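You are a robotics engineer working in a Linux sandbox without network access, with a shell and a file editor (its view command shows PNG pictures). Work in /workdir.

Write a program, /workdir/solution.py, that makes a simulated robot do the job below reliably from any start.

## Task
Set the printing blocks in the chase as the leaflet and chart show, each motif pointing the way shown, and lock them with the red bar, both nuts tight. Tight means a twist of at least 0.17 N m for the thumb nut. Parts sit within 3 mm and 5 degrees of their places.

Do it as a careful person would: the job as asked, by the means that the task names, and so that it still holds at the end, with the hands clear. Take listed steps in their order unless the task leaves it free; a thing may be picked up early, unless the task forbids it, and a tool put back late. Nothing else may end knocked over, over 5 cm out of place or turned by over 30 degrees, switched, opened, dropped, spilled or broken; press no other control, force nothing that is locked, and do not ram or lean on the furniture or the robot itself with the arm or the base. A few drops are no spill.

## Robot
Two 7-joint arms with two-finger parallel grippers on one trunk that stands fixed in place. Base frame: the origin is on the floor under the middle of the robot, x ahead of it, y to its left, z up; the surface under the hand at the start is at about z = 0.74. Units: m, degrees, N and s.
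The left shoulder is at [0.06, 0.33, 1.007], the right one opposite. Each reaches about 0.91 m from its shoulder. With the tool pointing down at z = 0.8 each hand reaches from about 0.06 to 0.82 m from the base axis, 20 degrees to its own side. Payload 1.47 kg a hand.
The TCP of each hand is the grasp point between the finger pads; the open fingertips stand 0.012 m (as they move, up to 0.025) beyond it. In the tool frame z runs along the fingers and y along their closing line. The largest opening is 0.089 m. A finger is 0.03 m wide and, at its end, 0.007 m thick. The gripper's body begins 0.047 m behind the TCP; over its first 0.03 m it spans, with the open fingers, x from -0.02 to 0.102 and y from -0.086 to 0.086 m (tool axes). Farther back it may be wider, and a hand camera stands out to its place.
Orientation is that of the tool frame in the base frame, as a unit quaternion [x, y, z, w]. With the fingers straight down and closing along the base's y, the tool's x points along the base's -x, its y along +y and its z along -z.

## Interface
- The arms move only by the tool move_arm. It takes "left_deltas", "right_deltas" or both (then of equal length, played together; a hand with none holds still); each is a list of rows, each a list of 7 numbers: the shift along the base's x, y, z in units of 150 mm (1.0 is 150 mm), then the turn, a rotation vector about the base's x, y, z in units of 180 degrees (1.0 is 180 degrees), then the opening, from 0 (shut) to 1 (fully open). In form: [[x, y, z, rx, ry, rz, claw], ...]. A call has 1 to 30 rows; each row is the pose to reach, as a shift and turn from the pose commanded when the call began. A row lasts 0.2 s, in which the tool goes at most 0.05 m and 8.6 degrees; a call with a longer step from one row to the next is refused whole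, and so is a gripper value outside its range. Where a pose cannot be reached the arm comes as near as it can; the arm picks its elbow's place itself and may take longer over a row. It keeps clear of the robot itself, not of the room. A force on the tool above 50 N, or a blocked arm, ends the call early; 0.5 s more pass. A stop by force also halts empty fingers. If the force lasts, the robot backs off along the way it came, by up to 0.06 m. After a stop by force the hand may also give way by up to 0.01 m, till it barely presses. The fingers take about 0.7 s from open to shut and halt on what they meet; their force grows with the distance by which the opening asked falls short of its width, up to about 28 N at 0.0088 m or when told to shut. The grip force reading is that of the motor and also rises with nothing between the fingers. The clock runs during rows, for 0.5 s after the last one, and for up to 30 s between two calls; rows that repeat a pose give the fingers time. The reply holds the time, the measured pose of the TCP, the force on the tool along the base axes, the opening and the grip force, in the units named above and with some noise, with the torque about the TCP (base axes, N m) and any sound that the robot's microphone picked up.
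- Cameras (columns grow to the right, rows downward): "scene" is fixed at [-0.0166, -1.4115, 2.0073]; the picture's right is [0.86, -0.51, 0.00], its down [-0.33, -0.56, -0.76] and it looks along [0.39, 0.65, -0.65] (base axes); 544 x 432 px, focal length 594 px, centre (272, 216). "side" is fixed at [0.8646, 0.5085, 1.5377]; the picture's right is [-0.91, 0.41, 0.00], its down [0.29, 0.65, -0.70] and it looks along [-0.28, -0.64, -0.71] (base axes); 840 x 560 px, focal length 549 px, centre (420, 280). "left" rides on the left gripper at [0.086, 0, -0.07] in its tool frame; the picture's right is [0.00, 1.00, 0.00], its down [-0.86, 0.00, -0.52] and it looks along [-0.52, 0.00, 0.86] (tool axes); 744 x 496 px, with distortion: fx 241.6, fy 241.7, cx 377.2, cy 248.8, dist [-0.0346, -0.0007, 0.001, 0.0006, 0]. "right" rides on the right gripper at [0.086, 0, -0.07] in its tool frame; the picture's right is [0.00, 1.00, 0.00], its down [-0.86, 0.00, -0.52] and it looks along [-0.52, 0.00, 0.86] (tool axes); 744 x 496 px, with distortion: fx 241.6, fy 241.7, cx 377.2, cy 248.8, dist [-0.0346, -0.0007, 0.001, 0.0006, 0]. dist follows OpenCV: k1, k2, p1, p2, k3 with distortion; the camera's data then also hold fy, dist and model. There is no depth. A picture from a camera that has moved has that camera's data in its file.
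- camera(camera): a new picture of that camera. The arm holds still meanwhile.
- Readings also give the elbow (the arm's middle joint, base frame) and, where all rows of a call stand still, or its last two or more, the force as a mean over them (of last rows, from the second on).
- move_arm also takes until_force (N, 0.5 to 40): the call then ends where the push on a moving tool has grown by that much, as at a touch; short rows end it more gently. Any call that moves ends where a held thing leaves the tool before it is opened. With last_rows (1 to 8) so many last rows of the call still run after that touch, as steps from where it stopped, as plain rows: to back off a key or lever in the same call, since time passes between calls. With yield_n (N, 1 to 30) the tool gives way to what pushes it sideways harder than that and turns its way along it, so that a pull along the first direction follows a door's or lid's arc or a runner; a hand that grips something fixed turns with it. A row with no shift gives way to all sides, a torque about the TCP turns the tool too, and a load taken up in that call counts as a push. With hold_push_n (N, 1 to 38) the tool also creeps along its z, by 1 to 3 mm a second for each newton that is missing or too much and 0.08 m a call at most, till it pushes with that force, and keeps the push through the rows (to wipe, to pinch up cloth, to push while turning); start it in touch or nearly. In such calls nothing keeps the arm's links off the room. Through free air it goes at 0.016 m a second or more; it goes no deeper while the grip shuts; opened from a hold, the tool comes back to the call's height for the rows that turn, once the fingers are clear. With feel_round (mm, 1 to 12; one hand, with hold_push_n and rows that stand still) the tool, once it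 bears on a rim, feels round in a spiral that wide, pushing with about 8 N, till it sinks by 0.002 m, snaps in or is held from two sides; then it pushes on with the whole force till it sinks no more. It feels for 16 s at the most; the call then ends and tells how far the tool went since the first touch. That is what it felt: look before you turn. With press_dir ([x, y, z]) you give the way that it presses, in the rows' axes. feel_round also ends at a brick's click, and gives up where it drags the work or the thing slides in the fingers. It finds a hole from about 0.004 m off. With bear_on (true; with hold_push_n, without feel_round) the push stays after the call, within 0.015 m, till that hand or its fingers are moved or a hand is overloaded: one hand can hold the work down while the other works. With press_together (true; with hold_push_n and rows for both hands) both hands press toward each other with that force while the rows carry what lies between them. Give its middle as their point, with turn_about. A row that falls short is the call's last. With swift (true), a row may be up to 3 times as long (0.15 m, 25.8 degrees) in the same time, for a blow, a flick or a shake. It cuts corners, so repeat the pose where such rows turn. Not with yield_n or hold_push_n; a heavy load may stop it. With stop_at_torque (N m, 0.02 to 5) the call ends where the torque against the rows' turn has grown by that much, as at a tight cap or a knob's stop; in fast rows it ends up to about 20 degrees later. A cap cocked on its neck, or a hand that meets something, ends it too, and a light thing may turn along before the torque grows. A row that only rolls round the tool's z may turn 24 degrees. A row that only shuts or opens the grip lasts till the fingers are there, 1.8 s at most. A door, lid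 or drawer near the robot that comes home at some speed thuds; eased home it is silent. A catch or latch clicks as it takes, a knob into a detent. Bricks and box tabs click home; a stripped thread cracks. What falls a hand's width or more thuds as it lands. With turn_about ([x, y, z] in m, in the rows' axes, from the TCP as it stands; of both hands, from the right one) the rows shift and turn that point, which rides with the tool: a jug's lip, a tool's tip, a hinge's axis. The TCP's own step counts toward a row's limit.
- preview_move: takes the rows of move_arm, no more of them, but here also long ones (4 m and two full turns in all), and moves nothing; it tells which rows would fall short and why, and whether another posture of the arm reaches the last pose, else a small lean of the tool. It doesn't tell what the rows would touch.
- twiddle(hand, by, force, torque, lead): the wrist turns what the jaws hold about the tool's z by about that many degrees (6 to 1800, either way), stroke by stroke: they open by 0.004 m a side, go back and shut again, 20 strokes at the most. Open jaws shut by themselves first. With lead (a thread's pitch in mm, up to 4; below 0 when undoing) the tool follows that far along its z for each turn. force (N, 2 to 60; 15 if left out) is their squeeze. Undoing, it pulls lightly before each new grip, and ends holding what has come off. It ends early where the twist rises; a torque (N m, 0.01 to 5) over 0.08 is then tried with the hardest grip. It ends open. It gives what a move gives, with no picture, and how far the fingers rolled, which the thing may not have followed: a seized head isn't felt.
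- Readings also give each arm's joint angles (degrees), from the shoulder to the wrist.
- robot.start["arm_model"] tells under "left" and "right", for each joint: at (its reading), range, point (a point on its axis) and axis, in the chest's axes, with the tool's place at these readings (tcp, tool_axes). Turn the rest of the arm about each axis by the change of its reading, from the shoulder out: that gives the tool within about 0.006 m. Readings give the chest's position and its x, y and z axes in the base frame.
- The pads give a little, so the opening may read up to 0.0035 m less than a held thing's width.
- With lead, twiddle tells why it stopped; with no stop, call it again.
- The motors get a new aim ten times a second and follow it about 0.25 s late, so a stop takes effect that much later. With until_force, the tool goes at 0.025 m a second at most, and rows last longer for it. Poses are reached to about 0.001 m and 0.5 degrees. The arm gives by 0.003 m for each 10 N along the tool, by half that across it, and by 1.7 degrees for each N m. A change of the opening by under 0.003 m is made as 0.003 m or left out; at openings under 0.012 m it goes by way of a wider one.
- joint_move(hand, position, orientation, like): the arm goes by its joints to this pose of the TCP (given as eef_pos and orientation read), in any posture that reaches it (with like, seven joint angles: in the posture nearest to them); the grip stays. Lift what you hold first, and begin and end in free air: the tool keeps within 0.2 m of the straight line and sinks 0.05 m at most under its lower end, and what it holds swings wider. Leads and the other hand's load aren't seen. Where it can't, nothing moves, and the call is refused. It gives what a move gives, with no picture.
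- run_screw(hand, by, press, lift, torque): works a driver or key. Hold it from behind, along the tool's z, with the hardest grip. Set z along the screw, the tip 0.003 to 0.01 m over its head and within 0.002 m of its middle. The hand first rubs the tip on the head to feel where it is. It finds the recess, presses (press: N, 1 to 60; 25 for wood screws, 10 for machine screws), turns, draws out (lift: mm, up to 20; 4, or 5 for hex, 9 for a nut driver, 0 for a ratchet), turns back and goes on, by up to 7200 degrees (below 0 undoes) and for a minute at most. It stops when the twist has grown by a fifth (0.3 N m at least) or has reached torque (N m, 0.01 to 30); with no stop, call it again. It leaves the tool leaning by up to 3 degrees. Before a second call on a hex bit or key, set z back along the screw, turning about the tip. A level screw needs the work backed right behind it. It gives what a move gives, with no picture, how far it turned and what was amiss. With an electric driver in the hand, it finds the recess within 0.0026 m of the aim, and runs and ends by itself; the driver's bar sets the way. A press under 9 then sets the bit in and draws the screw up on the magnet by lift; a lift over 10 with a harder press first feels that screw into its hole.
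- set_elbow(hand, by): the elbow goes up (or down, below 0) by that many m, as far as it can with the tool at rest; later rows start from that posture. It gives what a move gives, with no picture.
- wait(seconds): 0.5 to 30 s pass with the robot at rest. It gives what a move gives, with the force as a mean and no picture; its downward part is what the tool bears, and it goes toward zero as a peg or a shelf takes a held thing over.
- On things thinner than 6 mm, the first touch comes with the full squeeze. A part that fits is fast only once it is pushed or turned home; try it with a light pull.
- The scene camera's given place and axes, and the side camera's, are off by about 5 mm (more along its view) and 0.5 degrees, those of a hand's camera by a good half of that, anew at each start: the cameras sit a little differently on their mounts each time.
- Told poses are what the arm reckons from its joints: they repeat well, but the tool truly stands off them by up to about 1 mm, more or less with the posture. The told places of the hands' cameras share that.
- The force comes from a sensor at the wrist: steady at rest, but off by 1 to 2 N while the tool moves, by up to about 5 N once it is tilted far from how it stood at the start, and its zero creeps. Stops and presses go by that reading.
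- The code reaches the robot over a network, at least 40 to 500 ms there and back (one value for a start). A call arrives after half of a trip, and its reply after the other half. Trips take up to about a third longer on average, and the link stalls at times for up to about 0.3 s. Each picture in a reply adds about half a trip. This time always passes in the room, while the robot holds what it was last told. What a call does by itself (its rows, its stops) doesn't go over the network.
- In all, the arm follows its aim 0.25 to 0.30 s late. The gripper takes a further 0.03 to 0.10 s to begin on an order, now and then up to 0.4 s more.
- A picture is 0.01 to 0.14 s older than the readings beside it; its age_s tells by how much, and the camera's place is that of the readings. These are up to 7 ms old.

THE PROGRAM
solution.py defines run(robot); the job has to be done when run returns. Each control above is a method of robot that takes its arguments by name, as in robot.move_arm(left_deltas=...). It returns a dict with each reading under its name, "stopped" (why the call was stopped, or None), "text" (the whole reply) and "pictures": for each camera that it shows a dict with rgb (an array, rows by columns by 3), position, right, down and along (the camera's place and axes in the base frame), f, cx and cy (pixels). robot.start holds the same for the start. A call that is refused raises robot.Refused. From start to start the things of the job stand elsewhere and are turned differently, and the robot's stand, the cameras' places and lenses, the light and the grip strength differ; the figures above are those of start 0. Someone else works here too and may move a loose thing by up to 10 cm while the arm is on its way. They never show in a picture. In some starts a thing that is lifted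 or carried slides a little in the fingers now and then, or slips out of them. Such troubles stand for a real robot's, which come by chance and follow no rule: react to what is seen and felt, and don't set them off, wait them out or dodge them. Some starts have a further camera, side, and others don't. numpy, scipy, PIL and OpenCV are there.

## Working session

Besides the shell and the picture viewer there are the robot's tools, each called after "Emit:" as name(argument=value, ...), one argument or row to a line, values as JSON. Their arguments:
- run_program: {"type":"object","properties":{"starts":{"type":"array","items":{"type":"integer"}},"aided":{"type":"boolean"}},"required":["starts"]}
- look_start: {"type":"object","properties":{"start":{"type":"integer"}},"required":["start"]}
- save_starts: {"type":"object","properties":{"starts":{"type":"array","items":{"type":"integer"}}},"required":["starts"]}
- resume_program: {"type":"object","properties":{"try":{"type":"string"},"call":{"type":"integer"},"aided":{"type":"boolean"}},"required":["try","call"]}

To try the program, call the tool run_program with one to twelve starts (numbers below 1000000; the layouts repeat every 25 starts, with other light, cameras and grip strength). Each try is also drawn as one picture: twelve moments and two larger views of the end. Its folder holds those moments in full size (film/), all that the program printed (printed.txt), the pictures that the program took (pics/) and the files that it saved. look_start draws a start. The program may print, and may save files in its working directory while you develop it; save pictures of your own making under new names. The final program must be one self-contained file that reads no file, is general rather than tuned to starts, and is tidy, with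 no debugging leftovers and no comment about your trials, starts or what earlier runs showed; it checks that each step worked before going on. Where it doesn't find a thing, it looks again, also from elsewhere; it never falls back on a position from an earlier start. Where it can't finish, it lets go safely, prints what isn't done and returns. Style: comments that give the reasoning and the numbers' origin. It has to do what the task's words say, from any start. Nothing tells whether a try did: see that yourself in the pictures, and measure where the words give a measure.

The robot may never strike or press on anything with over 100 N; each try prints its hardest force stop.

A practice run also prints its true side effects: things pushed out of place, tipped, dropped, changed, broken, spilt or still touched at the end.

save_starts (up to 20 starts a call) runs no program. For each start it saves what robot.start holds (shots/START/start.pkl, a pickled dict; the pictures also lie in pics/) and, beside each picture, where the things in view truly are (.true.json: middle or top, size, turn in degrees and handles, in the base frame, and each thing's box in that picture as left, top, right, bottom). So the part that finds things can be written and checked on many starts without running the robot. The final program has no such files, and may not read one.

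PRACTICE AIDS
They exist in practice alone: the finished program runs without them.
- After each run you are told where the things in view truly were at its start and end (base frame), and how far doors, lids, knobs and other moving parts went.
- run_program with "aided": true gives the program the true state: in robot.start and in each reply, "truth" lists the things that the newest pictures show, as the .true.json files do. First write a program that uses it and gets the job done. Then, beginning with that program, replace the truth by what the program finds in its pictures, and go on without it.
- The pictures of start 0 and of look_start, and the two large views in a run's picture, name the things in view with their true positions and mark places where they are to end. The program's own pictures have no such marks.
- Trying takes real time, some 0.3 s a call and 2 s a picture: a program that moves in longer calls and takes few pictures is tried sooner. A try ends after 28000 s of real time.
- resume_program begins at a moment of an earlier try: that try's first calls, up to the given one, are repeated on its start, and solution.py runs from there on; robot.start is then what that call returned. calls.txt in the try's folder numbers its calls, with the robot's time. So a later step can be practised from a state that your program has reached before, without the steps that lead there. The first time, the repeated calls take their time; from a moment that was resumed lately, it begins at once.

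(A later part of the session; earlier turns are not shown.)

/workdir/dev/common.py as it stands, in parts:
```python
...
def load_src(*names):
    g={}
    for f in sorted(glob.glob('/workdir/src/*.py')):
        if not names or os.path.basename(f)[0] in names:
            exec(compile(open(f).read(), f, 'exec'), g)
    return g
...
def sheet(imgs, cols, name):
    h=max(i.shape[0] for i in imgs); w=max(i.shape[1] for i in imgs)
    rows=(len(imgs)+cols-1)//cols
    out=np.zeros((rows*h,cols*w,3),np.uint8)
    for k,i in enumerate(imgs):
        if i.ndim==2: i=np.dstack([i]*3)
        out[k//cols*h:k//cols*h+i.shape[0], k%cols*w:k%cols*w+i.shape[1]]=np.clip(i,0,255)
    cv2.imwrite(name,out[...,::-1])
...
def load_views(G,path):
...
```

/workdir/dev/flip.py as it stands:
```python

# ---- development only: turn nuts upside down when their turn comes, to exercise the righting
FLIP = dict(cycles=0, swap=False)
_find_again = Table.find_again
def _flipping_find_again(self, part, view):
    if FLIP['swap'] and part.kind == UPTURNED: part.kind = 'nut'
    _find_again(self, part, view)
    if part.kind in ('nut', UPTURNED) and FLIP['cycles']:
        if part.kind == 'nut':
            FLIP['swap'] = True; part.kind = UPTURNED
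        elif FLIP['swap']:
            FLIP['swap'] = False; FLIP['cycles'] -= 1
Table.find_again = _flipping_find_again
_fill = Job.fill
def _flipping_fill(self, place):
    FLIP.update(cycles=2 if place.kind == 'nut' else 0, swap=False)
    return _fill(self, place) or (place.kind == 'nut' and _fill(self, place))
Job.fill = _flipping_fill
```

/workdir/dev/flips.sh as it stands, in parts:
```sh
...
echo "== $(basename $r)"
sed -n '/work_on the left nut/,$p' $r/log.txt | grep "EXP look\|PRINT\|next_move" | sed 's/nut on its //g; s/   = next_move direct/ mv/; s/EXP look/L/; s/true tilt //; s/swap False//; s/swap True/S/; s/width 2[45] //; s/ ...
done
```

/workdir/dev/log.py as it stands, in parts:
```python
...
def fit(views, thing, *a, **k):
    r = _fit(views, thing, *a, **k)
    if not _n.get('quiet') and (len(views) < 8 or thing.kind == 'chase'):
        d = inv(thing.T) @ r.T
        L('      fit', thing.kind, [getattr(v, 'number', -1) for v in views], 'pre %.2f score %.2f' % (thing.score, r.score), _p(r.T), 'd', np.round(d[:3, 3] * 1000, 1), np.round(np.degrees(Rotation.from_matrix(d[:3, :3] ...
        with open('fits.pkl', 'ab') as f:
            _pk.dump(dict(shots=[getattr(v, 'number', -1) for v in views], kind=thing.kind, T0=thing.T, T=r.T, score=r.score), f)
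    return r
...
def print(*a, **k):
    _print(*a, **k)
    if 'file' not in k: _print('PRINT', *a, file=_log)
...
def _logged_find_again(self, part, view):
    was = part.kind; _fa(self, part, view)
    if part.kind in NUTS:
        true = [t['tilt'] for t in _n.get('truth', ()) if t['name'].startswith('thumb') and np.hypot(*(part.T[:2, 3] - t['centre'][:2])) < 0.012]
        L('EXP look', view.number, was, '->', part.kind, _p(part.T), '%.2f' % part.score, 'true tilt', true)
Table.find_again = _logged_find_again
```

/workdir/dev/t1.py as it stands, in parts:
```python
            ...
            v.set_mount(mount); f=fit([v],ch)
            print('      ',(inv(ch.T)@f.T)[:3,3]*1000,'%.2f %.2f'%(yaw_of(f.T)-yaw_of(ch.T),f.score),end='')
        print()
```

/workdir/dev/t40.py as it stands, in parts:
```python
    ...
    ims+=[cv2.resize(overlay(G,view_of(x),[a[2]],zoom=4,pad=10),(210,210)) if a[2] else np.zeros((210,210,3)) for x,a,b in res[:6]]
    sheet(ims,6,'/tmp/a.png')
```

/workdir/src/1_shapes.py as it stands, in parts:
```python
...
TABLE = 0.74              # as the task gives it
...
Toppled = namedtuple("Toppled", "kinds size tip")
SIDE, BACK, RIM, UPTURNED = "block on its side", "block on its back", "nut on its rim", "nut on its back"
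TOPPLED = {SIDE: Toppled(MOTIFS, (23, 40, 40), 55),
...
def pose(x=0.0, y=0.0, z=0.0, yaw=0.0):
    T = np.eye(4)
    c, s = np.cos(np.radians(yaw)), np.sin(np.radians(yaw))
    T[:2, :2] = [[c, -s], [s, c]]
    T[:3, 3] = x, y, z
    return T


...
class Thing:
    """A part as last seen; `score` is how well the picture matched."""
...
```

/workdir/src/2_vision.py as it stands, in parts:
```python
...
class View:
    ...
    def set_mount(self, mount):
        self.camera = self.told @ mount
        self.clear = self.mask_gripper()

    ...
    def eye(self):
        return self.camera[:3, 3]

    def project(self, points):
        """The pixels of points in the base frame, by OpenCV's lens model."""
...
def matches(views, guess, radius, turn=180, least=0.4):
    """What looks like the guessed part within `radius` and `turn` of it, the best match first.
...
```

Emit:
run_program(
  starts=[126,128,129,132,134,136,139,141,144,147],
  aided=true,
)

```text
start 126: the program ran to its end; ended at 1204 s after 651 calls; force stops 0; side effects: none; picture: runs/029_start126/film.png
truly, at the start (base frame, m): flower block middle [0.555, 0.253, 0.752], turned 25.0 degrees; leaf block middle [0.748, 0.139, 0.752], turned 83.0 degrees; tulip block middle [0.522, -0.339, 0.752], turned -4.0 degrees; half spacer middle [0.678, 0.341, 0.748], turned 25.0 degrees; tulip block middle [0.767, 0.242, 0.752], turned 166.0 degrees; flower block middle [0.459, -0.253, 0.752], turned -174.0 degrees; leaf block middle [0.425, -0.005, 0.752], turned -39.0 degrees; flower block middle [0.527, -0.478, 0.752], turned 158.0 degrees; leaf block middle [0.448, -0.089, 0.752], turned 141.0 degrees; tulip block middle [0.565, 0.132, 0.752], turned 157.0 degrees; half spacer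 middle [0.744, -0.415, 0.748], turned 73.0 degrees; tulip block middle [0.671, -0.293, 0.752], turned 162.0 degrees; flower block middle [0.772, -0.311, 0.752], turned -143.0 degrees; leaf block middle [0.44, 0.262, 0.752], turned 108.0 degrees; locking bar middle [0.762, -0.124, 0.751], turned 91.0 degrees; thumb nut middle [0.687, 0.066, 0.746], turned -125.0 degrees
truly, at the end (base frame, m): flower block middle [0.68, -0.007, 0.76], turned 0.0 degrees; leaf block middle [0.58, -0.193, 0.76], turned 90.0 degrees; tulip block middle [0.6, -0.13, 0.76], turned -90.0 degrees; half spacer middle [0.69, -0.069, 0.756], turned -90.0 degrees; tulip block middle [0.66, -0.192, 0.76], turned 90.0 degrees; flower block middle [0.62, -0.069, 0.76], turned -180.0 degrees; leaf block middle [0.64, -0.007, 0.76], turned -90.0 degrees; flower block middle [0.62, -0.193, 0.76], turned -180.0 degrees; leaf block middle [0.64, -0.131, 0.76], turned -90.0 degrees; tulip block middle [0.6, -0.007, 0.76], turned -90.0 degrees; half spacer middle [0.69, -0.193, 0.756], turned -90.0 degrees; tulip block middle [0.66, -0.068, 0.76], turned 90.0 degrees; flower block middle [0.68, -0.13, 0.76], turned -90.0 degrees; leaf block middle [0.58, -0.069, 0.76], turned 90.0 degrees; locking bar middle [0.542, -0.1, 0.759], turned -90.0 degrees; thumb nut middle [0.522, -0.015, 0.764], turned 59.0 degrees
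the left nut: FORCED DROP of a nut
the left nut: FORCED DROP of a nut
Done.

start 128: the program ran to its end; ended at 1351 s after 853 calls; force stops 0; side effects: none; picture: runs/029_start128/film.png
truly, at the start (base frame, m): flower block middle [0.61, 0.232, 0.752], turned -151.0 degrees; leaf block middle [0.705, 0.318, 0.752], turned 21.0 degrees; tulip block middle [0.783, -0.271, 0.752], turned -169.0 degrees; half spacer middle [0.438, 0.115, 0.748], turned -23.0 degrees; tulip block middle [0.709, 0.17, 0.752], turned -82.0 degrees; flower block middle [0.392, -0.105, 0.752], turned 51.0 degrees; leaf block middle [0.791, 0.273, 0.752], turned -93.0 degrees; flower block middle [0.551, -0.448, 0.752], turned -71.0 degrees; leaf block middle [0.47, -0.075, 0.752], turned 95.0 degrees; tulip block middle [0.515, 0.17, 0.752], turned 61.0 degrees; half spacer middle [0.681, -0.174, 0.748], turned -56.0 degrees; tulip block middle [0.783, -0.174, 0.752], turned 12.0 degrees; flower block middle [0.372, -0.189, 0.752], turned 38.0 degrees; leaf block middle [0.571, 0.436, 0.752], turned 65.0 degrees; locking bar middle [0.765, -0.006, 0.751], turned -86.0 degrees; thumb nut middle [0.478, 0.255, 0.746], turned -126.0 degrees
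truly, at the end (base frame, m): flower block middle [0.68, 0.093, 0.76], turned -180.0 degrees; leaf block middle [0.64, 0.093, 0.76], turned -90.0 degrees; tulip block middle [0.6, -0.031, 0.76], turned -90.0 degrees; half spacer middle [0.69, 0.031, 0.756], turned -90.0 degrees; tulip block middle [0.6, 0.093, 0.76], turned -90.0 degrees; flower block middle [0.62, 0.031, 0.76], turned 90.0 degrees; leaf block middle [0.64, -0.031, 0.76], turned -90.0 degrees; flower block middle [0.62, -0.093, 0.76], turned -90.0 degrees; leaf block middle [0.58, -0.093, 0.76], turned 90.0 degrees; tulip block middle [0.66, 0.031, 0.76], turned 90.0 degrees; half spacer middle [0.69, -0.093, 0.756], turned 90.0 degrees; tulip block middle [0.66, -0.093, 0.76], turned 90.0 degrees; flower block middle [0.68, -0.031, 0.76], turned 0.0 degrees; leaf block middle [0.58, 0.031, 0.76], turned 90.0 degrees; locking bar middle [0.543, 0.0, 0.759], turned -90.0 degrees; thumb nut middle [0.522, 0.085, 0.764], turned -132.0 degrees
the spacer of column 2: no part for it is within reach
the left nut: FORCED DROP of a nut
the left nut: FORCED DROP of a nut
Done.

start 129: the program ran to its end; ended at 1399 s after 809 calls; force stops 0; side effects: none; picture: runs/029_start129/film.png
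truly, at the start (base frame, m): flower block middle [0.473, -0.138, 0.752], turned 116.0 degrees; leaf block middle [0.596, 0.047, 0.752], turned -152.0 degrees; tulip block middle [0.423, -0.346, 0.752], turned -16.0 degrees; half spacer middle [0.379, -0.147, 0.748], turned 108.0 degrees; tulip block middle [0.786, 0.1, 0.752], turned 7.0 degrees; flower block middle [0.594, -0.516, 0.752], turned 140.0 degrees; leaf block middle [0.591, -0.022, 0.752], turned 103.0 degrees; flower block middle [0.776, -0.41, 0.752], turned 104.0 degrees; leaf block middle [0.76, -0.473, 0.752], turned -82.0 degrees; tulip block middle [0.643, 0.28, 0.752], turned 55.0 degrees; half spacer middle [0.687, -0.494, 0.748], turned 167.0 degrees; tulip block middle [0.423, -0.265, 0.752], turned 174.0 degrees; flower block middle [0.594, -0.654, 0.752], turned 85.0 degrees; leaf block middle [0.359, -0.059, 0.752], turned -48.0 degrees; locking bar middle [0.778, -0.143, 0.751], turned 105.0 degrees; thumb nut middle [0.695, 0.11, 0.746], turned -80.0 degrees
truly, at the end (base frame, m): flower block middle [0.62, -0.169, 0.76], turned 90.0 degrees; leaf block middle [0.58, -0.169, 0.76], turned 90.0 degrees; tulip block middle [0.6, -0.107, 0.76], turned -90.0 degrees; half spacer middle [0.69, -0.293, 0.756], turned 90.0 degrees; tulip block middle [0.66, -0.293, 0.76], turned 90.0 degrees; flower block middle [0.68, -0.107, 0.76], turned -180.0 degrees; leaf block middle [0.579, -0.293, 0.76], turned 90.0 degrees; flower block middle [0.62, -0.293, 0.76], turned 90.0 degrees; leaf block middle [0.64, -0.231, 0.76], turned -90.0 degrees; tulip block middle [0.6, -0.231, 0.76], turned -90.0 degrees; half spacer middle [0.69, -0.169, 0.756], turned -90.0 degrees; tulip block middle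 [0.66, -0.169, 0.76], turned 90.0 degrees; flower block middle [0.68, -0.231, 0.76], turned 90.0 degrees; leaf block middle [0.64, -0.107, 0.76], turned -90.0 degrees; locking bar middle [0.542, -0.2, 0.759], turned -90.0 degrees; thumb nut middle [0.522, -0.115, 0.764], turned 106.0 degrees
the left nut: stopped in row 7 (left hand): the held thing left the tool; the commanded pose is now the measured one
the left nut: FORCED DROP of a nut
the left nut: FORCED DROP of a nut
the left nut: FORCED DROP of a nut
the right nut: stopped in row 12 (right hand): the held thing left the tool; the commanded pose is now the measured one
Done.

start 132: the program ran to its end; ended at 1107 s after 531 calls; force stops 0; side effects: none; picture: runs/029_start132/film.png
truly, at the start (base frame, m): flower block middle [0.416, 0.193, 0.752], turned -154.0 degrees; leaf block middle [0.702, 0.006, 0.752], turned 123.0 degrees; tulip block middle [0.68, -0.633, 0.752], turned -98.0 degrees; half spacer middle [0.534, 0.032, 0.748], turned 179.0 degrees; tulip block middle [0.486, 0.118, 0.752], turned 3.0 degrees; flower block middle [0.663, -0.397, 0.752], turned -161.0 degrees; leaf block middle [0.435, -0.115, 0.752], turned -4.0 degrees; flower block middle [0.686, -0.566, 0.752], turned 78.0 degrees; leaf block middle [0.767, -0.497, 0.752], turned -131.0 degrees; tulip block middle [0.789, 0.01, 0.752], turned 89.0 degrees; half spacer middle [0.627, -0.525, 0.748], turned -51.0 degrees; tulip block middle [0.457, -0.267, 0.752], turned 109.0 degrees; flower block middle [0.354, -0.217, 0.752], turned -140.0 degrees; leaf block middle [0.353, -0.039, 0.752], turned 11.0 degrees; locking bar middle [0.798, -0.168, 0.751], turned -84.0 degrees; thumb nut middle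 [0.591, 0.214, 0.746], turned 48.0 degrees
truly, at the end (base frame, m): flower block middle [0.68, -0.106, 0.76], turned -180.0 degrees; leaf block middle [0.58, -0.169, 0.76], turned 90.0 degrees; tulip block middle [0.6, -0.231, 0.76], turned -90.0 degrees; half spacer middle [0.69, -0.168, 0.756], turned -90.0 degrees; tulip block middle [0.6, -0.106, 0.76], turned -90.0 degrees; flower block middle [0.62, -0.169, 0.76], turned -180.0 degrees; leaf block middle [0.64, -0.231, 0.76], turned -90.0 degrees; flower block middle [0.62, -0.293, 0.76], turned 91.0 degrees; leaf block middle [0.58, -0.293, 0.76], turned 91.0 degrees; tulip block middle [0.66, -0.293, 0.76], turned 90.0 degrees; half spacer middle [0.69, -0.293, 0.756], turned 90.0 degrees; tulip block middle [0.66, -0.169, 0.76], turned 90.0 degrees; flower block middle [0.68, -0.23, 0.76], turned -180.0 degrees; leaf block middle [0.64, -0.106, 0.76], turned -90.0 degrees; locking bar middle [0.543, -0.199, 0.759], turned -90.0 degrees; thumb nut middle [0.522, -0.115, 0.764], turned -58.0 degrees
the left nut: FORCED DROP of a nut
the right nut: FORCED DROP of a nut
Done.

start 134: the program ran to its end; ended at 1130 s after 532 calls; force stops 0; side effects: none; picture: runs/029_start134/film.png
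truly, at the start (base frame, m): flower block middle [0.574, 0.265, 0.752], turned 133.0 degrees; leaf block middle [0.369, 0.077, 0.752], turned -66.0 degrees; tulip block middle [0.813, -0.279, 0.752], turned -100.0 degrees; half spacer middle [0.506, 0.217, 0.748], turned -14.0 degrees; tulip block middle [0.664, 0.136, 0.752], turned 93.0 degrees; flower block middle [0.578, -0.561, 0.752], turned 1.0 degrees; leaf block middle [0.717, 0.264, 0.752], turned -104.0 degrees; flower block middle [0.625, -0.313, 0.752], turned -7.0 degrees; leaf block middle [0.506, -0.338, 0.752], turned -23.0 degrees; tulip block middle [0.687, 0.199, 0.752], turned -95.0 degrees; half spacer middle [0.389, -0.332, 0.748], turned 38.0 degrees; tulip block middle [0.416, -0.222, 0.752], turned -133.0 degrees; flower block middle [0.733, -0.268, 0.752], turned 132.0 degrees; leaf block middle [0.465, -0.092, 0.752], turned 72.0 degrees; locking bar middle [0.801, -0.092, 0.751], turned -95.0 degrees; thumb nut middle [0.513, 0.14, 0.746], turned -124.0 degrees
truly, at the end (base frame, m): flower block middle [0.68, -0.007, 0.76], turned -180.0 degrees; leaf block middle [0.64, -0.131, 0.76], turned -90.0 degrees; tulip block middle [0.66, -0.193, 0.76], turned 90.0 degrees; half spacer middle [0.69, -0.068, 0.756], turned 90.0 degrees; tulip block middle [0.66, -0.068, 0.76], turned 90.0 degrees; flower block middle [0.62, -0.192, 0.76], turned 0.0 degrees; leaf block middle [0.64, -0.006, 0.76], turned -90.0 degrees; flower block middle [0.68, -0.131, 0.76], turned 0.0 degrees; leaf block middle [0.58, -0.192, 0.76], turned 90.0 degrees; tulip block middle [0.6, -0.006, 0.76], turned -90.0 degrees; half spacer middle [0.69, -0.193, 0.756], turned 90.0 degrees; tulip block middle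 [0.6, -0.13, 0.76], turned -90.0 degrees; flower block middle [0.62, -0.068, 0.76], turned 90.0 degrees; leaf block middle [0.58, -0.069, 0.76], turned 90.0 degrees; locking bar middle [0.543, -0.1, 0.759], turned -90.0 degrees; thumb nut middle [0.522, -0.015, 0.764], turned -131.0 degrees
the spacer of column 2: stopped in row 19 (right hand): the held thing left the tool; the commanded pose is now the measured one
Done.

start 136: the program ran to its end; ended at 1901 s after 1021 calls; force stops 0; side effects: none; picture: runs/029_start136/film.png
truly, at the start (base frame, m): flower block middle [0.706, 0.155, 0.752], turned 119.0 degrees; leaf block middle [0.798, 0.104, 0.752], turned 35.0 degrees; tulip block middle [0.333, -0.313, 0.752], turned 109.0 degrees; half spacer middle [0.579, 0.163, 0.748], turned 56.0 degrees; tulip block middle [0.559, 0.277, 0.752], turned 49.0 degrees; flower block middle [0.427, -0.232, 0.752], turned 130.0 degrees; leaf block middle [0.679, 0.055, 0.752], turned 157.0 degrees; flower block middle [0.634, -0.487, 0.752], turned 34.0 degrees; leaf block middle [0.708, -0.271, 0.752], turned 69.0 degrees; tulip block middle [0.513, 0.072, 0.752], turned 75.0 degrees; half spacer middle [0.559, -0.275, 0.748], turned 136.0 degrees; tulip block middle [0.782, -0.298, 0.752], turned 152.0 degrees; flower block middle [0.571, -0.366, 0.752], turned 96.0 degrees; leaf block middle [0.757, 0.258, 0.752], turned -15.0 degrees; locking bar middle [0.778, -0.078, 0.751], turned -87.0 degrees; thumb nut middle [0.676, 0.248, 0.746], turned -151.0 degrees
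truly, at the end (base frame, m): flower block middle [0.68, -0.006, 0.76], turned -180.0 degrees; leaf block middle [0.58, -0.193, 0.76], turned 90.0 degrees; tulip block middle [0.6, -0.006, 0.76], turned -90.0 degrees; half spacer middle [0.69, -0.068, 0.756], turned 90.0 degrees; tulip block middle [0.6, -0.131, 0.76], turned -90.0 degrees; flower block middle [0.62, -0.068, 0.76], turned 90.0 degrees; leaf block middle [0.64, -0.131, 0.76], turned -90.0 degrees; flower block middle [0.62, -0.193, 0.76], turned 90.0 degrees; leaf block middle [0.58, -0.069, 0.76], turned 90.0 degrees; tulip block middle [0.66, -0.068, 0.76], turned 90.0 degrees; half spacer middle [0.69, -0.192, 0.756], turned -90.0 degrees; tulip block middle [0.66, -0.193, 0.76], turned 90.0 degrees; flower block middle [0.68, -0.13, 0.76], turned 90.0 degrees; leaf block middle [0.64, -0.007, 0.76], turned -90.0 degrees; locking bar middle [0.542, -0.1, 0.759], turned -90.0 degrees; thumb nut middle [0.522, -0.015, 0.764], turned -176.0 degrees
the flower of column 1: stopped in row 5 (left hand): the held thing left the tool; the commanded pose is now the measured one
the flower of column 1: stopped in row 9 (left hand): the held thing left the tool; the commanded pose is now the measured one
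the flower of column 1: the flower isn't where it was
the tulip of column 1: stopped in row 6 (right hand): the held thing left the tool; the commanded pose is now the measured one
the flower of column 3: stopped in row 9 (right hand): the held thing left the tool; the commanded pose is now the measured one
the leaf of column 4: the leaf of column 4 doesn't go in
the left nut: FORCED DROP of a nut
the left nut: stopped in row 7 (right hand): the held thing left the tool; the commanded pose is now the measured one
the left nut: FORCED DROP of a nut
Done.

start 139: the program ran to its end; ended at 931 s after 479 calls; force stops 0; side effects: none; picture: runs/029_start139/film.png
truly, at the start (base frame, m): flower block middle [0.534, 0.291, 0.752], turned 55.0 degrees; leaf block middle [0.49, 0.392, 0.752], turned -55.0 degrees; tulip block middle [0.767, -0.471, 0.752], turned 134.0 degrees; half spacer middle [0.803, 0.302, 0.748], turned -93.0 degrees; tulip block middle [0.663, 0.324, 0.752], turned 59.0 degrees; flower block middle [0.531, -0.274, 0.752], turned -63.0 degrees; leaf block middle [0.39, 0.109, 0.752], turned -152.0 degrees; flower block middle [0.773, -0.26, 0.752], turned 50.0 degrees; leaf block middle [0.691, -0.178, 0.752], turned -1.0 degrees; tulip block middle [0.463, 0.216, 0.752], turned -171.0 degrees; half spacer middle [0.654, -0.277, 0.748], turned 22.0 degrees; tulip block middle [0.434, -0.022, 0.752], turned 102.0 degrees; flower block middle [0.678, -0.361, 0.752], turned 102.0 degrees; leaf block middle [0.654, 0.226, 0.752], turned -5.0 degrees; locking bar middle [0.792, 0.012, 0.751], turned -86.0 degrees; thumb nut middle [0.577, 0.196, 0.746], turned 146.0 degrees
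truly, at the end (base frame, m): flower block middle [0.68, 0.093, 0.76], turned 90.0 degrees; leaf block middle [0.64, 0.093, 0.76], turned -90.0 degrees; tulip block middle [0.66, -0.093, 0.76], turned 90.0 degrees; half spacer middle [0.69, -0.093, 0.756], turned -90.0 degrees; tulip block middle [0.66, 0.031, 0.76], turned 90.0 degrees; flower block middle [0.62, 0.031, 0.76], turned -90.0 degrees; leaf block middle [0.58, 0.031, 0.76], turned 90.0 degrees; flower block middle [0.62, -0.093, 0.76], turned 0.0 degrees; leaf block middle [0.58, -0.093, 0.76], turned 90.0 degrees; tulip block middle [0.6, 0.093, 0.76], turned -90.0 degrees; half spacer middle [0.69, 0.031, 0.756], turned 90.0 degrees; tulip block middle [0.6, -0.031, 0.76], turned -90.0 degrees; flower block middle [0.68, -0.031, 0.76], turned 90.0 degrees; leaf block middle [0.64, -0.031, 0.76], turned -90.0 degrees; locking bar middle [0.542, 0.0, 0.759], turned -90.0 degrees; thumb nut middle [0.522, 0.085, 0.764], turned 161.0 degrees
Done.

start 141: the program ran to its end; ended at 3562 s after 2571 calls; force stops 0; side effects: wk chase nut1 on the floor; picture: runs/029_start141/film.png
truly, at the start (base frame, m): flower block middle [0.491, -0.033, 0.752], turned 104.0 degrees; leaf block middle [0.79, 0.142, 0.752], turned 75.0 degrees; tulip block middle [0.749, -0.547, 0.752], turned 132.0 degrees; half spacer middle [0.81, 0.055, 0.748], turned 111.0 degrees; tulip block middle [0.353, 0.132, 0.752], turned -100.0 degrees; flower block middle [0.445, -0.397, 0.752], turned -150.0 degrees; leaf block middle [0.73, 0.252, 0.752], turned 78.0 degrees; flower block middle [0.617, -0.574, 0.752], turned 91.0 degrees; leaf block middle [0.418, -0.579, 0.752], turned -162.0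 degrees; tulip block middle [0.547, 0.127, 0.752], turned -125.0 degrees; half spacer middle [0.688, -0.557, 0.748], turned 98.0 degrees; tulip block middle [0.527, -0.421, 0.752], turned 50.0 degrees; flower block middle [0.619, -0.49, 0.752], turned -22.0 degrees; leaf block middle [0.383, -0.13, 0.752], turned -56.0 degrees; locking bar middle [0.786, -0.181, 0.751], turned -83.0 degrees; thumb nut middle [0.643, 0.023, 0.746], turned 160.0 degrees
truly, at the end (base frame, m): flower block middle [0.68, -0.106, 0.76], turned 90.0 degrees; leaf block middle [0.58, -0.293, 0.76], turned 90.0 degrees; tulip block middle [0.66, -0.292, 0.76], turned 90.0 degrees; half spacer middle [0.69, -0.293, 0.756], turned 90.0 degrees; tulip block middle [0.6, -0.107, 0.76], turned -90.0 degrees; flower block middle [0.62, -0.169, 0.76], turned -180.0 degrees; leaf block middle [0.58, -0.169, 0.76], turned 90.0 degrees; flower block middle [0.62, -0.293, 0.76], turned 90.0 degrees; leaf block middle [0.64, -0.23, 0.76], turned -90.0 degrees; tulip block middle [0.66, -0.168, 0.76], turned 90.0 degrees; half spacer middle [0.69, -0.169, 0.756], turned -90.0 degrees; tulip block middle [0.6, -0.231, 0.76], turned -90.0 degrees; flower block middle [0.68, -0.23, 0.76], turned 0.0 degrees; leaf block middle [0.64, -0.107, 0.76], turned -90.0 degrees; locking bar middle [0.542, -0.2, 0.759], turned -90.0 degrees; thumb nut middle [-2.41, 0.956, 0.013], turned -5.0 degrees
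the left nut: FORCED DROP of a nut
the left nut: FORCED DROP of a nut
the right nut: no part for it is within reach
the right nut: no part for it is within reach
the right nut: no part for it is within reach
the right nut: no part for it is within reach
the right nut: no part for it is within reach
the right nut: no part for it is within reach
the right nut: no part for it is within reach
the right nut: no part for it is within reach
the right nut: no part for it is within reach
the right nut: no part for it is within reach
the right nut: no part for it is within reach
the right nut: no part for it is within reach
the right nut: no part for it is within reach
the right nut: no part for it is within reach
the right nut: no part for it is within reach
Not done: the right nut

start 144: the program ran to its end; ended at 1574 s after 720 calls; force stops 0; side effects: none; picture: runs/029_start144/film.png
truly, at the start (base frame, m): flower block middle [0.367, -0.069, 0.752], turned -128.0 degrees; leaf block middle [0.65, 0.148, 0.752], turned -99.0 degrees; tulip block middle [0.729, -0.671, 0.752], turned -175.0 degrees; half spacer middle [0.456, 0.14, 0.748], turned -112.0 degrees; tulip block middle [0.568, -0.013, 0.752], turned 89.0 degrees; flower block middle [0.8, -0.43, 0.752], turned -67.0 degrees; leaf block middle [0.447, -0.072, 0.752], turned -134.0 degrees; flower block middle [0.337, -0.356, 0.752], turned 14.0 degrees; leaf block middle [0.694, -0.398, 0.752], turned -145.0 degrees; tulip block middle [0.511, 0.111, 0.752], turned -173.0 degrees; half spacer middle [0.44, -0.317, 0.748], turned -170.0 degrees; tulip block middle [0.473, -0.615, 0.752], turned 148.0 degrees; flower block middle [0.605, -0.475, 0.752], turned -158.0 degrees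; leaf block middle [0.777, 0.202, 0.752], turned -118.0 degrees; locking bar middle [0.787, -0.034, 0.751], turned -78.0 degrees; thumb nut middle [0.66, 0.023, 0.746], turned -173.0 degrees
truly, at the end (base frame, m): flower block middle [0.68, -0.106, 0.76], turned -180.0 degrees; leaf block middle [0.64, -0.23, 0.76], turned -90.0 degrees; tulip block middle [0.66, -0.293, 0.76], turned 90.0 degrees; half spacer middle [0.69, -0.168, 0.756], turned -90.0 degrees; tulip block middle [0.66, -0.168, 0.76], turned 90.0 degrees; flower block middle [0.62, -0.293, 0.76], turned -90.0 degrees; leaf block middle [0.64, -0.106, 0.76], turned -90.0 degrees; flower block middle [0.68, -0.23, 0.76], turned 0.0 degrees; leaf block middle [0.58, -0.168, 0.76], turned 90.0 degrees; tulip block middle [0.6, -0.107, 0.76], turned -90.0 degrees; half spacer middle [0.69, -0.292, 0.756], turned -90.0 degrees; tulip block middle [0.6, -0.23, 0.76], turned -90.0 degrees; flower block middle [0.62, -0.168, 0.76], turned -180.0 degrees; leaf block middle [0.58, -0.293, 0.76], turned 90.0 degrees; locking bar middle [0.543, -0.2, 0.759], turned -90.0 degrees; thumb nut middle [0.522, -0.115, 0.764], turned -7.0 degrees
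the left nut: FORCED DROP of a nut
the left nut: FORCED DROP of a nut
the left nut: FORCED DROP of a nut
the right nut: FORCED DROP of a nut
Done.

start 147: the program ran to its end; ended at 1724 s after 1048 calls; force stops 0; side effects: none; picture: runs/029_start147/film.png
truly, at the start (base frame, m): flower block middle [0.643, 0.078, 0.752], turned -31.0 degrees; leaf block middle [0.777, 0.158, 0.752], turned -2.0 degrees; tulip block middle [0.392, -0.14, 0.752], turned 180.0 degrees; half spacer middle [0.616, 0.155, 0.748], turned 136.0 degrees; tulip block middle [0.454, 0.238, 0.752], turned 108.0 degrees; flower block middle [0.799, -0.235, 0.752], turned -59.0 degrees; leaf block middle [0.54, 0.242, 0.752], turned 116.0 degrees; flower block middle [0.564, -0.395, 0.752], turned 145.0 degrees; leaf block middle [0.798, -0.463, 0.752], turned -107.0 degrees; tulip block middle [0.777, 0.254, 0.752], turned -173.0 degrees; half spacer middle [0.55, -0.301, 0.748], turned 5.0 degrees; tulip block middle [0.493, -0.484, 0.752], turned 1.0 degrees; flower block middle [0.477, -0.234, 0.752], turned -2.0 degrees; leaf block middle [0.485, 0.067, 0.752], turned 16.0 degrees; locking bar middle [0.781, -0.025, 0.751], turned -86.0 degrees; thumb nut middle [0.545, 0.115, 0.746], turned -75.0 degrees
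truly, at the end (base frame, m): flower block middle [0.68, -0.007, 0.76], turned -90.0 degrees; leaf block middle [0.58, -0.192, 0.76], turned 90.0 degrees; tulip block middle [0.6, -0.007, 0.76], turned -90.0 degrees; half spacer middle [0.69, -0.192, 0.756], turned 90.0 degrees; tulip block middle [0.66, -0.068, 0.76], turned 90.0 degrees; flower block middle [0.62, -0.193, 0.76], turned -90.0 degrees; leaf block middle [0.58, -0.069, 0.76], turned 90.0 degrees; flower block middle [0.68, -0.13, 0.76], turned -180.0 degrees; leaf block middle [0.64, -0.13, 0.76], turned -90.0 degrees; tulip block middle [0.66, -0.193, 0.76], turned 90.0 degrees; half spacer middle [0.69, -0.068, 0.756], turned 90.0 degrees; tulip block middle [0.6, -0.13, 0.76], turned -90.0 degrees; flower block middle [0.62, -0.069, 0.76], turned 0.0 degrees; leaf block middle [0.64, -0.006, 0.76], turned -90.0 degrees; locking bar middle [0.542, -0.1, 0.759], turned -90.0 degrees; thumb nut middle [0.522, -0.015, 0.764], turned 54.0 degrees
the spacer of column 2: the spacer isn't where it was
the leaf of column 3: stopped in row 5 (right hand): the held thing left the tool; the commanded pose is now the measured one
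the leaf of column 3: stopped in row 6 (right hand): the held thing left the tool; the commanded pose is now the measured one
the leaf of column 3: stopped in row 7 (right hand): the held thing left the tool; the commanded pose is now the measured one
the leaf of column 3: stopped in row 15 (right hand): the held thing left the tool; the commanded pose is now the measured one
the leaf of column 3: stopped in row 5 (right hand): the held thing left the tool; the commanded pose is now the measured one
the left nut: FORCED DROP of a nut
the left nut: FORCED DROP of a nut
the right nut: FORCED DROP of a nut
the right nut: FORCED DROP of a nut
Done.
```

```bash
cd /workdir && for r in runs/029_start*; do echo "== $(basename $r)"; sed -n '/work_on the left nut/,$p' $r/log.txt | grep "EXP look\|PRINT" | sed 's/nut on its //g; s/EXP look/L/; s/true tilt //; s/; the commanded.*//; s/\.[0-9] / /g; s/\.[0-9])/)/g; s/ y[-0-9]* / /; s/PRINT the //; s/stopped in row.*/slip/; s/FORCED DROP of a nut/DROP/' | uniq | tr '\n' ';' | cut -c1-1000; echo; done
```

```text
== 029_start126
L 68 nut -> nut (687 66 738 t0) 0.93 [0];left nut: DROP;L 89 rim -> rim (595 330 739 t13) 0.62 [90];L 91 nut -> nut (581 201 739 t0) 0.93 [0];left nut: DROP;L 100 nut -> nut (551 102 738 t0) 0.95 [0];L 104 nut -> nut (424 -378 739 t0) 0.93 [];PRINT Done.;

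== 029_start128
L 102 nut -> nut (478 254 740 t0) 0.89 [0];left nut: DROP;L 135 nut -> nut (481 255 740 t0) 0.88 [0];left nut: DROP;L 168 nut -> nut (505 164 740 t0) 0.92 [0];L 172 nut -> nut (603 -344 740 t0) 0.90 [];PRINT Done.;

== 029_start129
L 63 nut -> nut (693 110 737 t0) 0.93 [0];left nut: slip;L 72 nut -> back (636 170 740 t0) 0.94 [180];L 73 back -> back (637 170 740 t0) 0.71 [180];L 75 rim -> rim (395 -92 740 t1) 0.57 [90];L 77 nut -> nut (393 -99 739 t0) 0.81 [0];L 78 nut -> nut (393 -99 739 t0) 0.94 [0];left nut: DROP;L 103 rim -> rim (409 -93 737 t5) 0.67 [90];L 105 nut -> nut (422 -101 739 t0) 0.93 [0];L 106 nut -> nut (422 -101 739 t0) 0.94 [0];left nut: DROP;L 119 rim -> rim (476 -113 738 t9) 0.55 [90];L 121 nut -> nut (426 -233 739 t0) 0.92 [0];left nut: DROP;L 130 nut -> nut (475 -173 738 t0) 0.94 [0];L 134 nut -> nut (508 -540 739 t0) 0.94 [];right nut: slip;L 143 nut -> back (533 -360 738 t0) 0.93 [];L 144 back -> back (535 -360 738 t0) 0.93 [];L 146 rim -> rim (443 -348 740 t0) 0.59 [];L 148 nut -> nut (452 -372 739 t0) 0.91 [];L 149 nut -> nut (452 -372 739 t0) 0.94 [];PRINT Done.;

== 029_start132
L 60 nut -> nut (590 213 739 t0) 0.94 [0];left nut: DROP;L 69 nut -> nut (503 -52 739 t0) 0.90 [0];L 73 nut -> nut (467 -470 739 t0) 0.92 [];right nut: DROP;L 82 nut -> nut (498 -400 739 t0) 0.94 [];PRINT Done.;

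== 029_start134
L 79 nut -> nut (513 139 739 t0) 0.92 [0];L 83 nut -> nut (583 -391 738 t0) 0.91 [];PRINT Done.;

== 029_start136
L 148 nut -> nut (675 248 738 t0) 0.93 [0];left nut: DROP;L 157 nut -> nut (522 107 739 t0) 0.94 [0];left nut: slip;L 170 back -> back (566 51 737 t2) 0.83 [180];L 172 rim -> rim (593 249 740 t0) 0.61 [90];L 174 nut -> nut (548 98 739 t0) 0.91 [0];left nut: DROP;L 195 rim -> rim (561 104 737 t3) 0.60 [90];L 197 nut -> nut (543 100 739 t0) 0.74 [0];L 198 nut -> nut (543 100 739 t0) 0.93 [0];L 202 nut -> nut (780 -465 740 t0) 0.90 [];PRINT Done.;

== 029_start139
L 62 nut -> nut (577 195 739 t0) 0.93 [0];L 66 nut -> nut (518 -185 739 t0) 0.93 [];PRINT Done.;

== 029_start141
L 63 nut -> nut (642 22 738 t0) 0.94 [0];left nut: DROP;L 72 nut -> nut (642 22 738 t0) 0.93 [0];left nut: DROP;L 117 nut -> nut (645 -420 739 t0) 0.94 [];right nut: no part for it is within reach;PRINT Not done: the right nut;

== 029_start144
L 64 nut -> nut (660 22 739 t0) 0.92 [0];left nut: DROP;L 77 rim -> rim (616 -15 739 t15) 0.50 [90];L 79 nut -> back (576 -0 739 t0) 0.98 [180];L 80 back -> back (577 -1 739 t0) 0.85 [180];L 82 rim -> rim (416 -327 739 t2) 0.44 [90];L 84 nut -> nut (424 -299 739 t0) 0.94 [0];L 85 nut -> nut (424 -299 739 t0) 0.95 [0];left nut: DROP;L 94 nut -> nut (413 -307 739 t0) 0.91 [0];left nut: DROP;L 103 nut -> back (440 -260 738 t0) 0.95 [180];L 104 back -> back (443 -262 738 t0) 0.99 [180];L 106 rim -> rim (370 -114 740 t0) 0.68 [90];L 108 nut -> nut (426 -149 739 t0) 0.94 [0];L 112 nut -> nut (731 -314 738 t0) 0.91 [];right nut: DROP;L 121 nut -> nut (732 -311 738 t0) 0.78 [];PRINT Done.;

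== 029_start147
L 145 nut -> nut (545 115 738 t0) 0.92 [0];left nut: DROP;L 154 nut -> back (505 66 738 t0) 0.92 [180];L 155 back -> back (506 65 738 t0) 0.89 [180];L 157 rim -> rim (414 -96 739 t2) 0.56 [90];L 158 rim -> rim (415 -96 739 t2) 0.49 [90];L 160 nut -> nut (423 -95 739 t0) 0.91 [0];L 161 nut -> nut (423 -95 739 t0) 0.93 [0];left nut: DROP;L 170 nut -> back (421 -61 738 t0) 0.88 [180];L 171 back -> back (422 -62 738 t0) 1.00 [180];L 173 rim -> rim (419 -95 739 t2) 0.56 [90];L 175 nut -> nut (427 -98 739 t0) 0.94 [0];L 179 nut -> nut (704 -288 739 t0) 0.94 [];right nut: DROP;L 192 rim -> rim (611 -297 740 t14) 0.51 [];L 194 nut -> nut (598 -298 739 t0) 0.93 [];L 195 nut -> nut (598 -298 739 t0) 0.94 [];right nut: DROP;L 204 nut -> nut (564 -274 738 t0) 0.93 [];PRINT Done.;
```

```bash
cd /workdir && grep -n "find_loose\|find_strays\|next_move\|PRINT\|^  [a-z]" runs/029_start128/log.txt | head -40 | cut -c1-420
```

```text
1:  get_clear
2:  survey
3:  overview 
35:   = find_loose ['nut', 'nut on its rim', 'nut on its back'] tu(783,-271,741 t0)0.67 sp(681,-174,740 t0)0.69 tu(783,-175,742 t0)0.69 sp(439,114,740 t0)0.71 fl(552,-448,741 t0)0.76 le(470,-76,742 t0)0.77 fl(373,-189,742 t0)0.78 tu(515,169,741 t0)0.79 fl(393,-106,742 t0)0.79 tu(710,169,741 t0)0.82 fl(611,231,741 t0)0.84 le(705,316,741 t0)0.84 le(791,271,741 t0)0.85 le(573,435,740 t0)0.87 nu(479,254,740 t0)0.88 ba(74
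36:  look_round 
48:   = find_strays ['nut', 'nut on its rim', 'nut on its back'] tu(783,-271,741 t0)0.67 sp(681,-174,740 t0)0.69 tu(783,-175,742 t0)0.69 sp(439,114,740 t0)0.71 fl(552,-448,741 t0)0.76 le(470,-76,742 t0)0.77 fl(373,-189,742 t0)0.78 tu(515,169,741 t0)0.79 fl(393,-106,742 t0)0.79 tu(710,169,741 t0)0.82 fl(611,231,741 t0)0.84 le(705,316,741 t0)0.84 le(791,271,741 t0)0.85 le(573,435,740 t0)0.87 nu(479,254,740 t0)0.88 ba(7
49:  look_round 
68:   = find_strays [] nus rim(910,109,779 t55)0.36 tu(783,-271,741 t0)0.67 sp(681,-174,740 t0)0.69 tu(783,-175,742 t0)0.69 sp(439,114,740 t0)0.71 fl(552,-448,741 t0)0.76 le(470,-76,742 t0)0.77 fl(373,-189,742 t0)0.78 tu(515,169,741 t0)0.79 fl(393,-106,742 t0)0.79 tu(710,169,741 t0)0.82 fl(611,231,741 t0)0.84 le(705,316,741 t0)0.84 le(791,271,741 t0)0.85 le(573,435,740 t0)0.87 nu(479,254,740 t0)0.88 ba(746,-8,741 t0)
69:  work_on the spacer of column 2
70:PRINT the spacer of column 2: no part for it is within reach
71:  get_clear
72:  survey
73:  overview 
101:   = find_loose ['nut', 'nut on its rim', 'nut on its back'] tu(782,-271,742 t0)0.68 sp(438,114,740 t0)0.71 sp(681,-174,741 t0)0.72 fl(373,-189,742 t0)0.73 fl(393,-106,742 t0)0.76 fl(552,-448,741 t0)0.76 le(470,-76,742 t0)0.79 tu(515,169,741 t0)0.79 tu(710,169,741 t0)0.81 tu(783,-175,742 t0)0.82 nu(479,254,740 t0)0.85 le(705,316,741 t0)0.85 fl(611,231,741 t0)0.86 le(573,434,740 t0)0.90 le(791,271,741 t0)0.90 ba(7
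102:  look_round 
114:   = find_strays ['nut', 'nut on its rim', 'nut on its back'] tu(782,-271,742 t0)0.68 sp(438,114,740 t0)0.71 sp(681,-174,741 t0)0.72 fl(373,-189,742 t0)0.73 fl(393,-106,742 t0)0.76 fl(552,-448,741 t0)0.76 le(470,-76,742 t0)0.79 tu(515,169,741 t0)0.79 tu(710,169,741 t0)0.81 tu(783,-175,742 t0)0.82 nu(479,254,740 t0)0.85 le(705,316,741 t0)0.85 fl(611,231,741 t0)0.86 le(573,434,740 t0)0.90 le(791,271,741 t0)0.90 ba(
115:  look_round 
132:   = find_strays ['nut', 'nut on its rim', 'nut on its back'] tu(782,-271,742 t0)0.68 sp(438,114,740 t0)0.71 sp(681,-174,741 t0)0.72 fl(373,-189,742 t0)0.73 fl(393,-106,742 t0)0.76 fl(552,-448,741 t0)0.76 le(470,-76,742 t0)0.79 tu(515,169,741 t0)0.79 tu(710,169,741 t0)0.81 tu(783,-175,742 t0)0.82 nu(479,254,740 t0)0.85 le(705,316,741 t0)0.85 fl(611,231,741 t0)0.86 le(573,434,740 t0)0.90 le(791,271,741 t0)0.90 ba(
133:  look_round 
150:   = find_strays ['nut', 'nut on its rim', 'nut on its back'] tu(782,-271,742 t0)0.68 sp(438,114,740 t0)0.71 sp(681,-174,741 t0)0.72 fl(373,-189,742 t0)0.73 fl(393,-106,742 t0)0.76 fl(552,-448,741 t0)0.76 le(470,-76,742 t0)0.79 tu(515,169,741 t0)0.79 tu(710,169,741 t0)0.81 tu(783,-175,742 t0)0.82 nu(479,254,740 t0)0.85 le(705,316,741 t0)0.85 fl(611,231,741 t0)0.86 le(573,434,740 t0)0.90 le(791,271,741 t0)0.90 ba(
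151:  overview 
191:   = find_loose [] nu(603,-343,740 t0)0.61 sp(438,114,740 t0)0.69 tu(782,-271,742 t0)0.70 sp(681,-174,741 t0)0.73 tu(783,-175,742 t0)0.74 fl(393,-106,742 t0)0.75 fl(552,-448,741 t0)0.76 tu(515,168,741 t0)0.77 tu(710,169,741 t0)0.79 le(470,-76,742 t0)0.80 fl(611,231,741 t0)0.80 le(791,271,741 t0)0.81 fl(373,-189,742 t0)0.81 le(705,316,741 t0)0.84 ba(745,-8,741 t0)0.85 le(573,434,741 t0)0.85 nu(479,254,740 t0)0.86 
192:  proofread
193:  work_on the spacer of column 2
194:   = next_move direct True cost 2.1 left spacer(438.5 114.2 740.0 y66.7 t0.0) lean 0 width 20 drop (674.0 30.1 748.0 y-0.1 t0.0) 0.1s
197:  pick spacer(438.5 114.2 740.0 y66.7 t0.0) 
205:  put_in spacer(437.9 113.7 740.1 y66.7 t0.0)   the spacer of column 2
214:  settle spacer(674.0 30.1 748.0 y-0.1 t0.0) the spacer of column 2
215:  offset spacer(674.0 30.1 748.0 y-0.1 t0.0) the spacer of column 2
220:  push_home spacer(673.8 29.2 748.0 y0.2 t0.0) the spacer of column 2
229:  offset spacer(691.0 29.2 748.0 y0.2 t0.0) the spacer of column 2
234:  work_on the spacer of column 4
235:   = next_move direct True cost 2.8 right spacer(680.7 -174.2 740.5 y33.9 t0.0) lean 0 width 20 drop (673.7 -93.9 748.0 y179.9 t0.0) 0.1s
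239:  pick spacer(680.7 -174.2 740.5 y33.9 t0.0) 
247:  put_in spacer(681.0 -174.9 740.4 y34.3 t0.0)   the spacer of column 4
257:  settle spacer(673.7 -93.9 748.0 y179.9 t0.0) the spacer of column 4
258:  offset spacer(673.7 -93.9 748.0 y179.9 t0.0) the spacer of column 4
263:  push_home spacer(674.4 -92.9 748.0 y180.0 t0.0) the spacer of column 4
272:  offset spacer(690.7 -92.9 748.0 y180.0 t0.0) the spacer of column 4
277:  work_on the flower of column 1
```

```bash
cd /workdir/dev && cat > t42.py <<'EOF'
from common import *
G=load_src(); globals().update({k:v for k,v in G.items() if k[0]!='_'})
V=load_views(G,'029_start128')[:16]
for h in ('left','right'):
    m=[v.mount for v in V if v.h==h and not np.allclose(v.mount,np.eye(4))]
    L=load_views(G,'029_start128')
    m=[v.mount for v in L if v.h==h][-1]; del L
    for v in V:
        if v.h==h: v.set_mount(m)
def crop(v,p,r=30,z=3):
    u=np.round(v.project(np.array([p]))[0]).astype(int)
    if not (0<u[0]<744 and 0<u[1]<496): return None
    im=np.pad(v.rgb*(0.5+0.5*v.clear[...,None]),((r,r),(r,r),(0,0)))[u[1]:u[1]+2*r,u[0]:u[0]+2*r]
    im=np.clip(cv2.resize(im,None,fx=z,fy=z,interpolation=cv2.INTER_CUBIC),0,255).astype(np.uint8)
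    cv2.putText(im,'%d %s'%(v.number,v.h),(3,14),0,.5,(255,255,255),1); return im
ims=[crop(v,(.603,-.343,.746)) for v in V[:8]]+[crop(v,(.91,.109,.79)) for v in V[12:16]]
sheet([i for i in ims if i is not None],6,'/tmp/a.png')
g=matches(V[:8],Thing('nut',pose(.55,-.05,TABLE)),0.72,least=0.3)
for x in g[:6]: r=fit(V[:8],x); print(np.round(x.T[:3,3],3),'%.2f %.2f'%(x.score,r.score))
EOF
python t42.py
```

```text
[0.479 0.254 0.74 ] 0.90 0.98
[ 0.786 -0.172  0.74 ] 0.59 0.27
[ 0.788 -0.271  0.74 ] 0.56 0.35
[ 0.885 -0.369  0.74 ] 0.54 0.15
[0.718 0.174 0.74 ] 0.53 0.40
[0.51  0.175 0.74 ] 0.52 0.33
```

View /tmp/a.png

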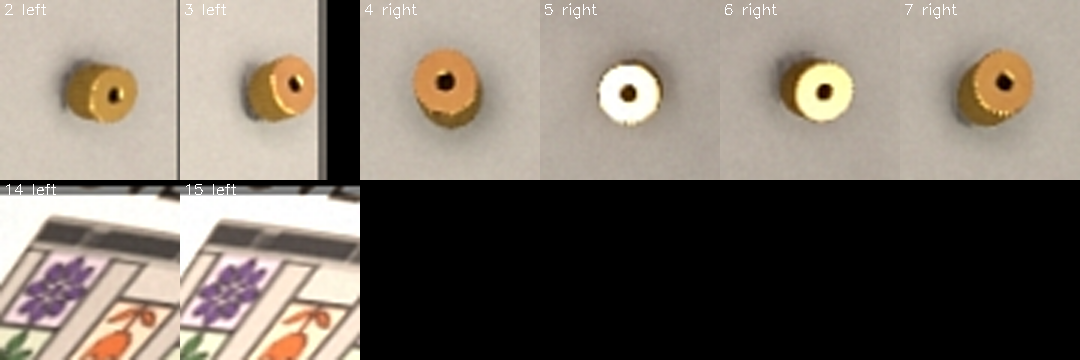

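```bash
cd /workdir && cat build.sh && ./build.sh final && wc -l solution.py src/*.py && diff -r src backup/src_010 && echo same
```

```text
#!/bin/sh
cd /workdir
case "$1" in
final) cat src/[1-9]*.py > solution.py;;
stress) cat src/[1-9]*.py dev/log.py dev/stress.py > solution.py; [ -n "$2" ] && echo "STRESS.update($2)" >> solution.py;;
flip) cat src/[1-9]*.py dev/log.py dev/flip.py > solution.py;;
topple) cat src/[1-9]*.py dev/log.py dev/topple.py > solution.py; [ -n "$2" ] && echo "TOPPLE.update($2)" >> solution.py;;
*) cat src/[1-9]*.py dev/log.py > solution.py;;
esac
python -c "import ast;ast.parse(open('solution.py').read())" && wc -l solution.py
1627 solution.py
  1627 solution.py
   297 src/1_shapes.py
   402 src/2_vision.py
   225 src/3_hand.py
   360 src/4_plan.py
   343 src/5_job.py
  3254 total
same
```

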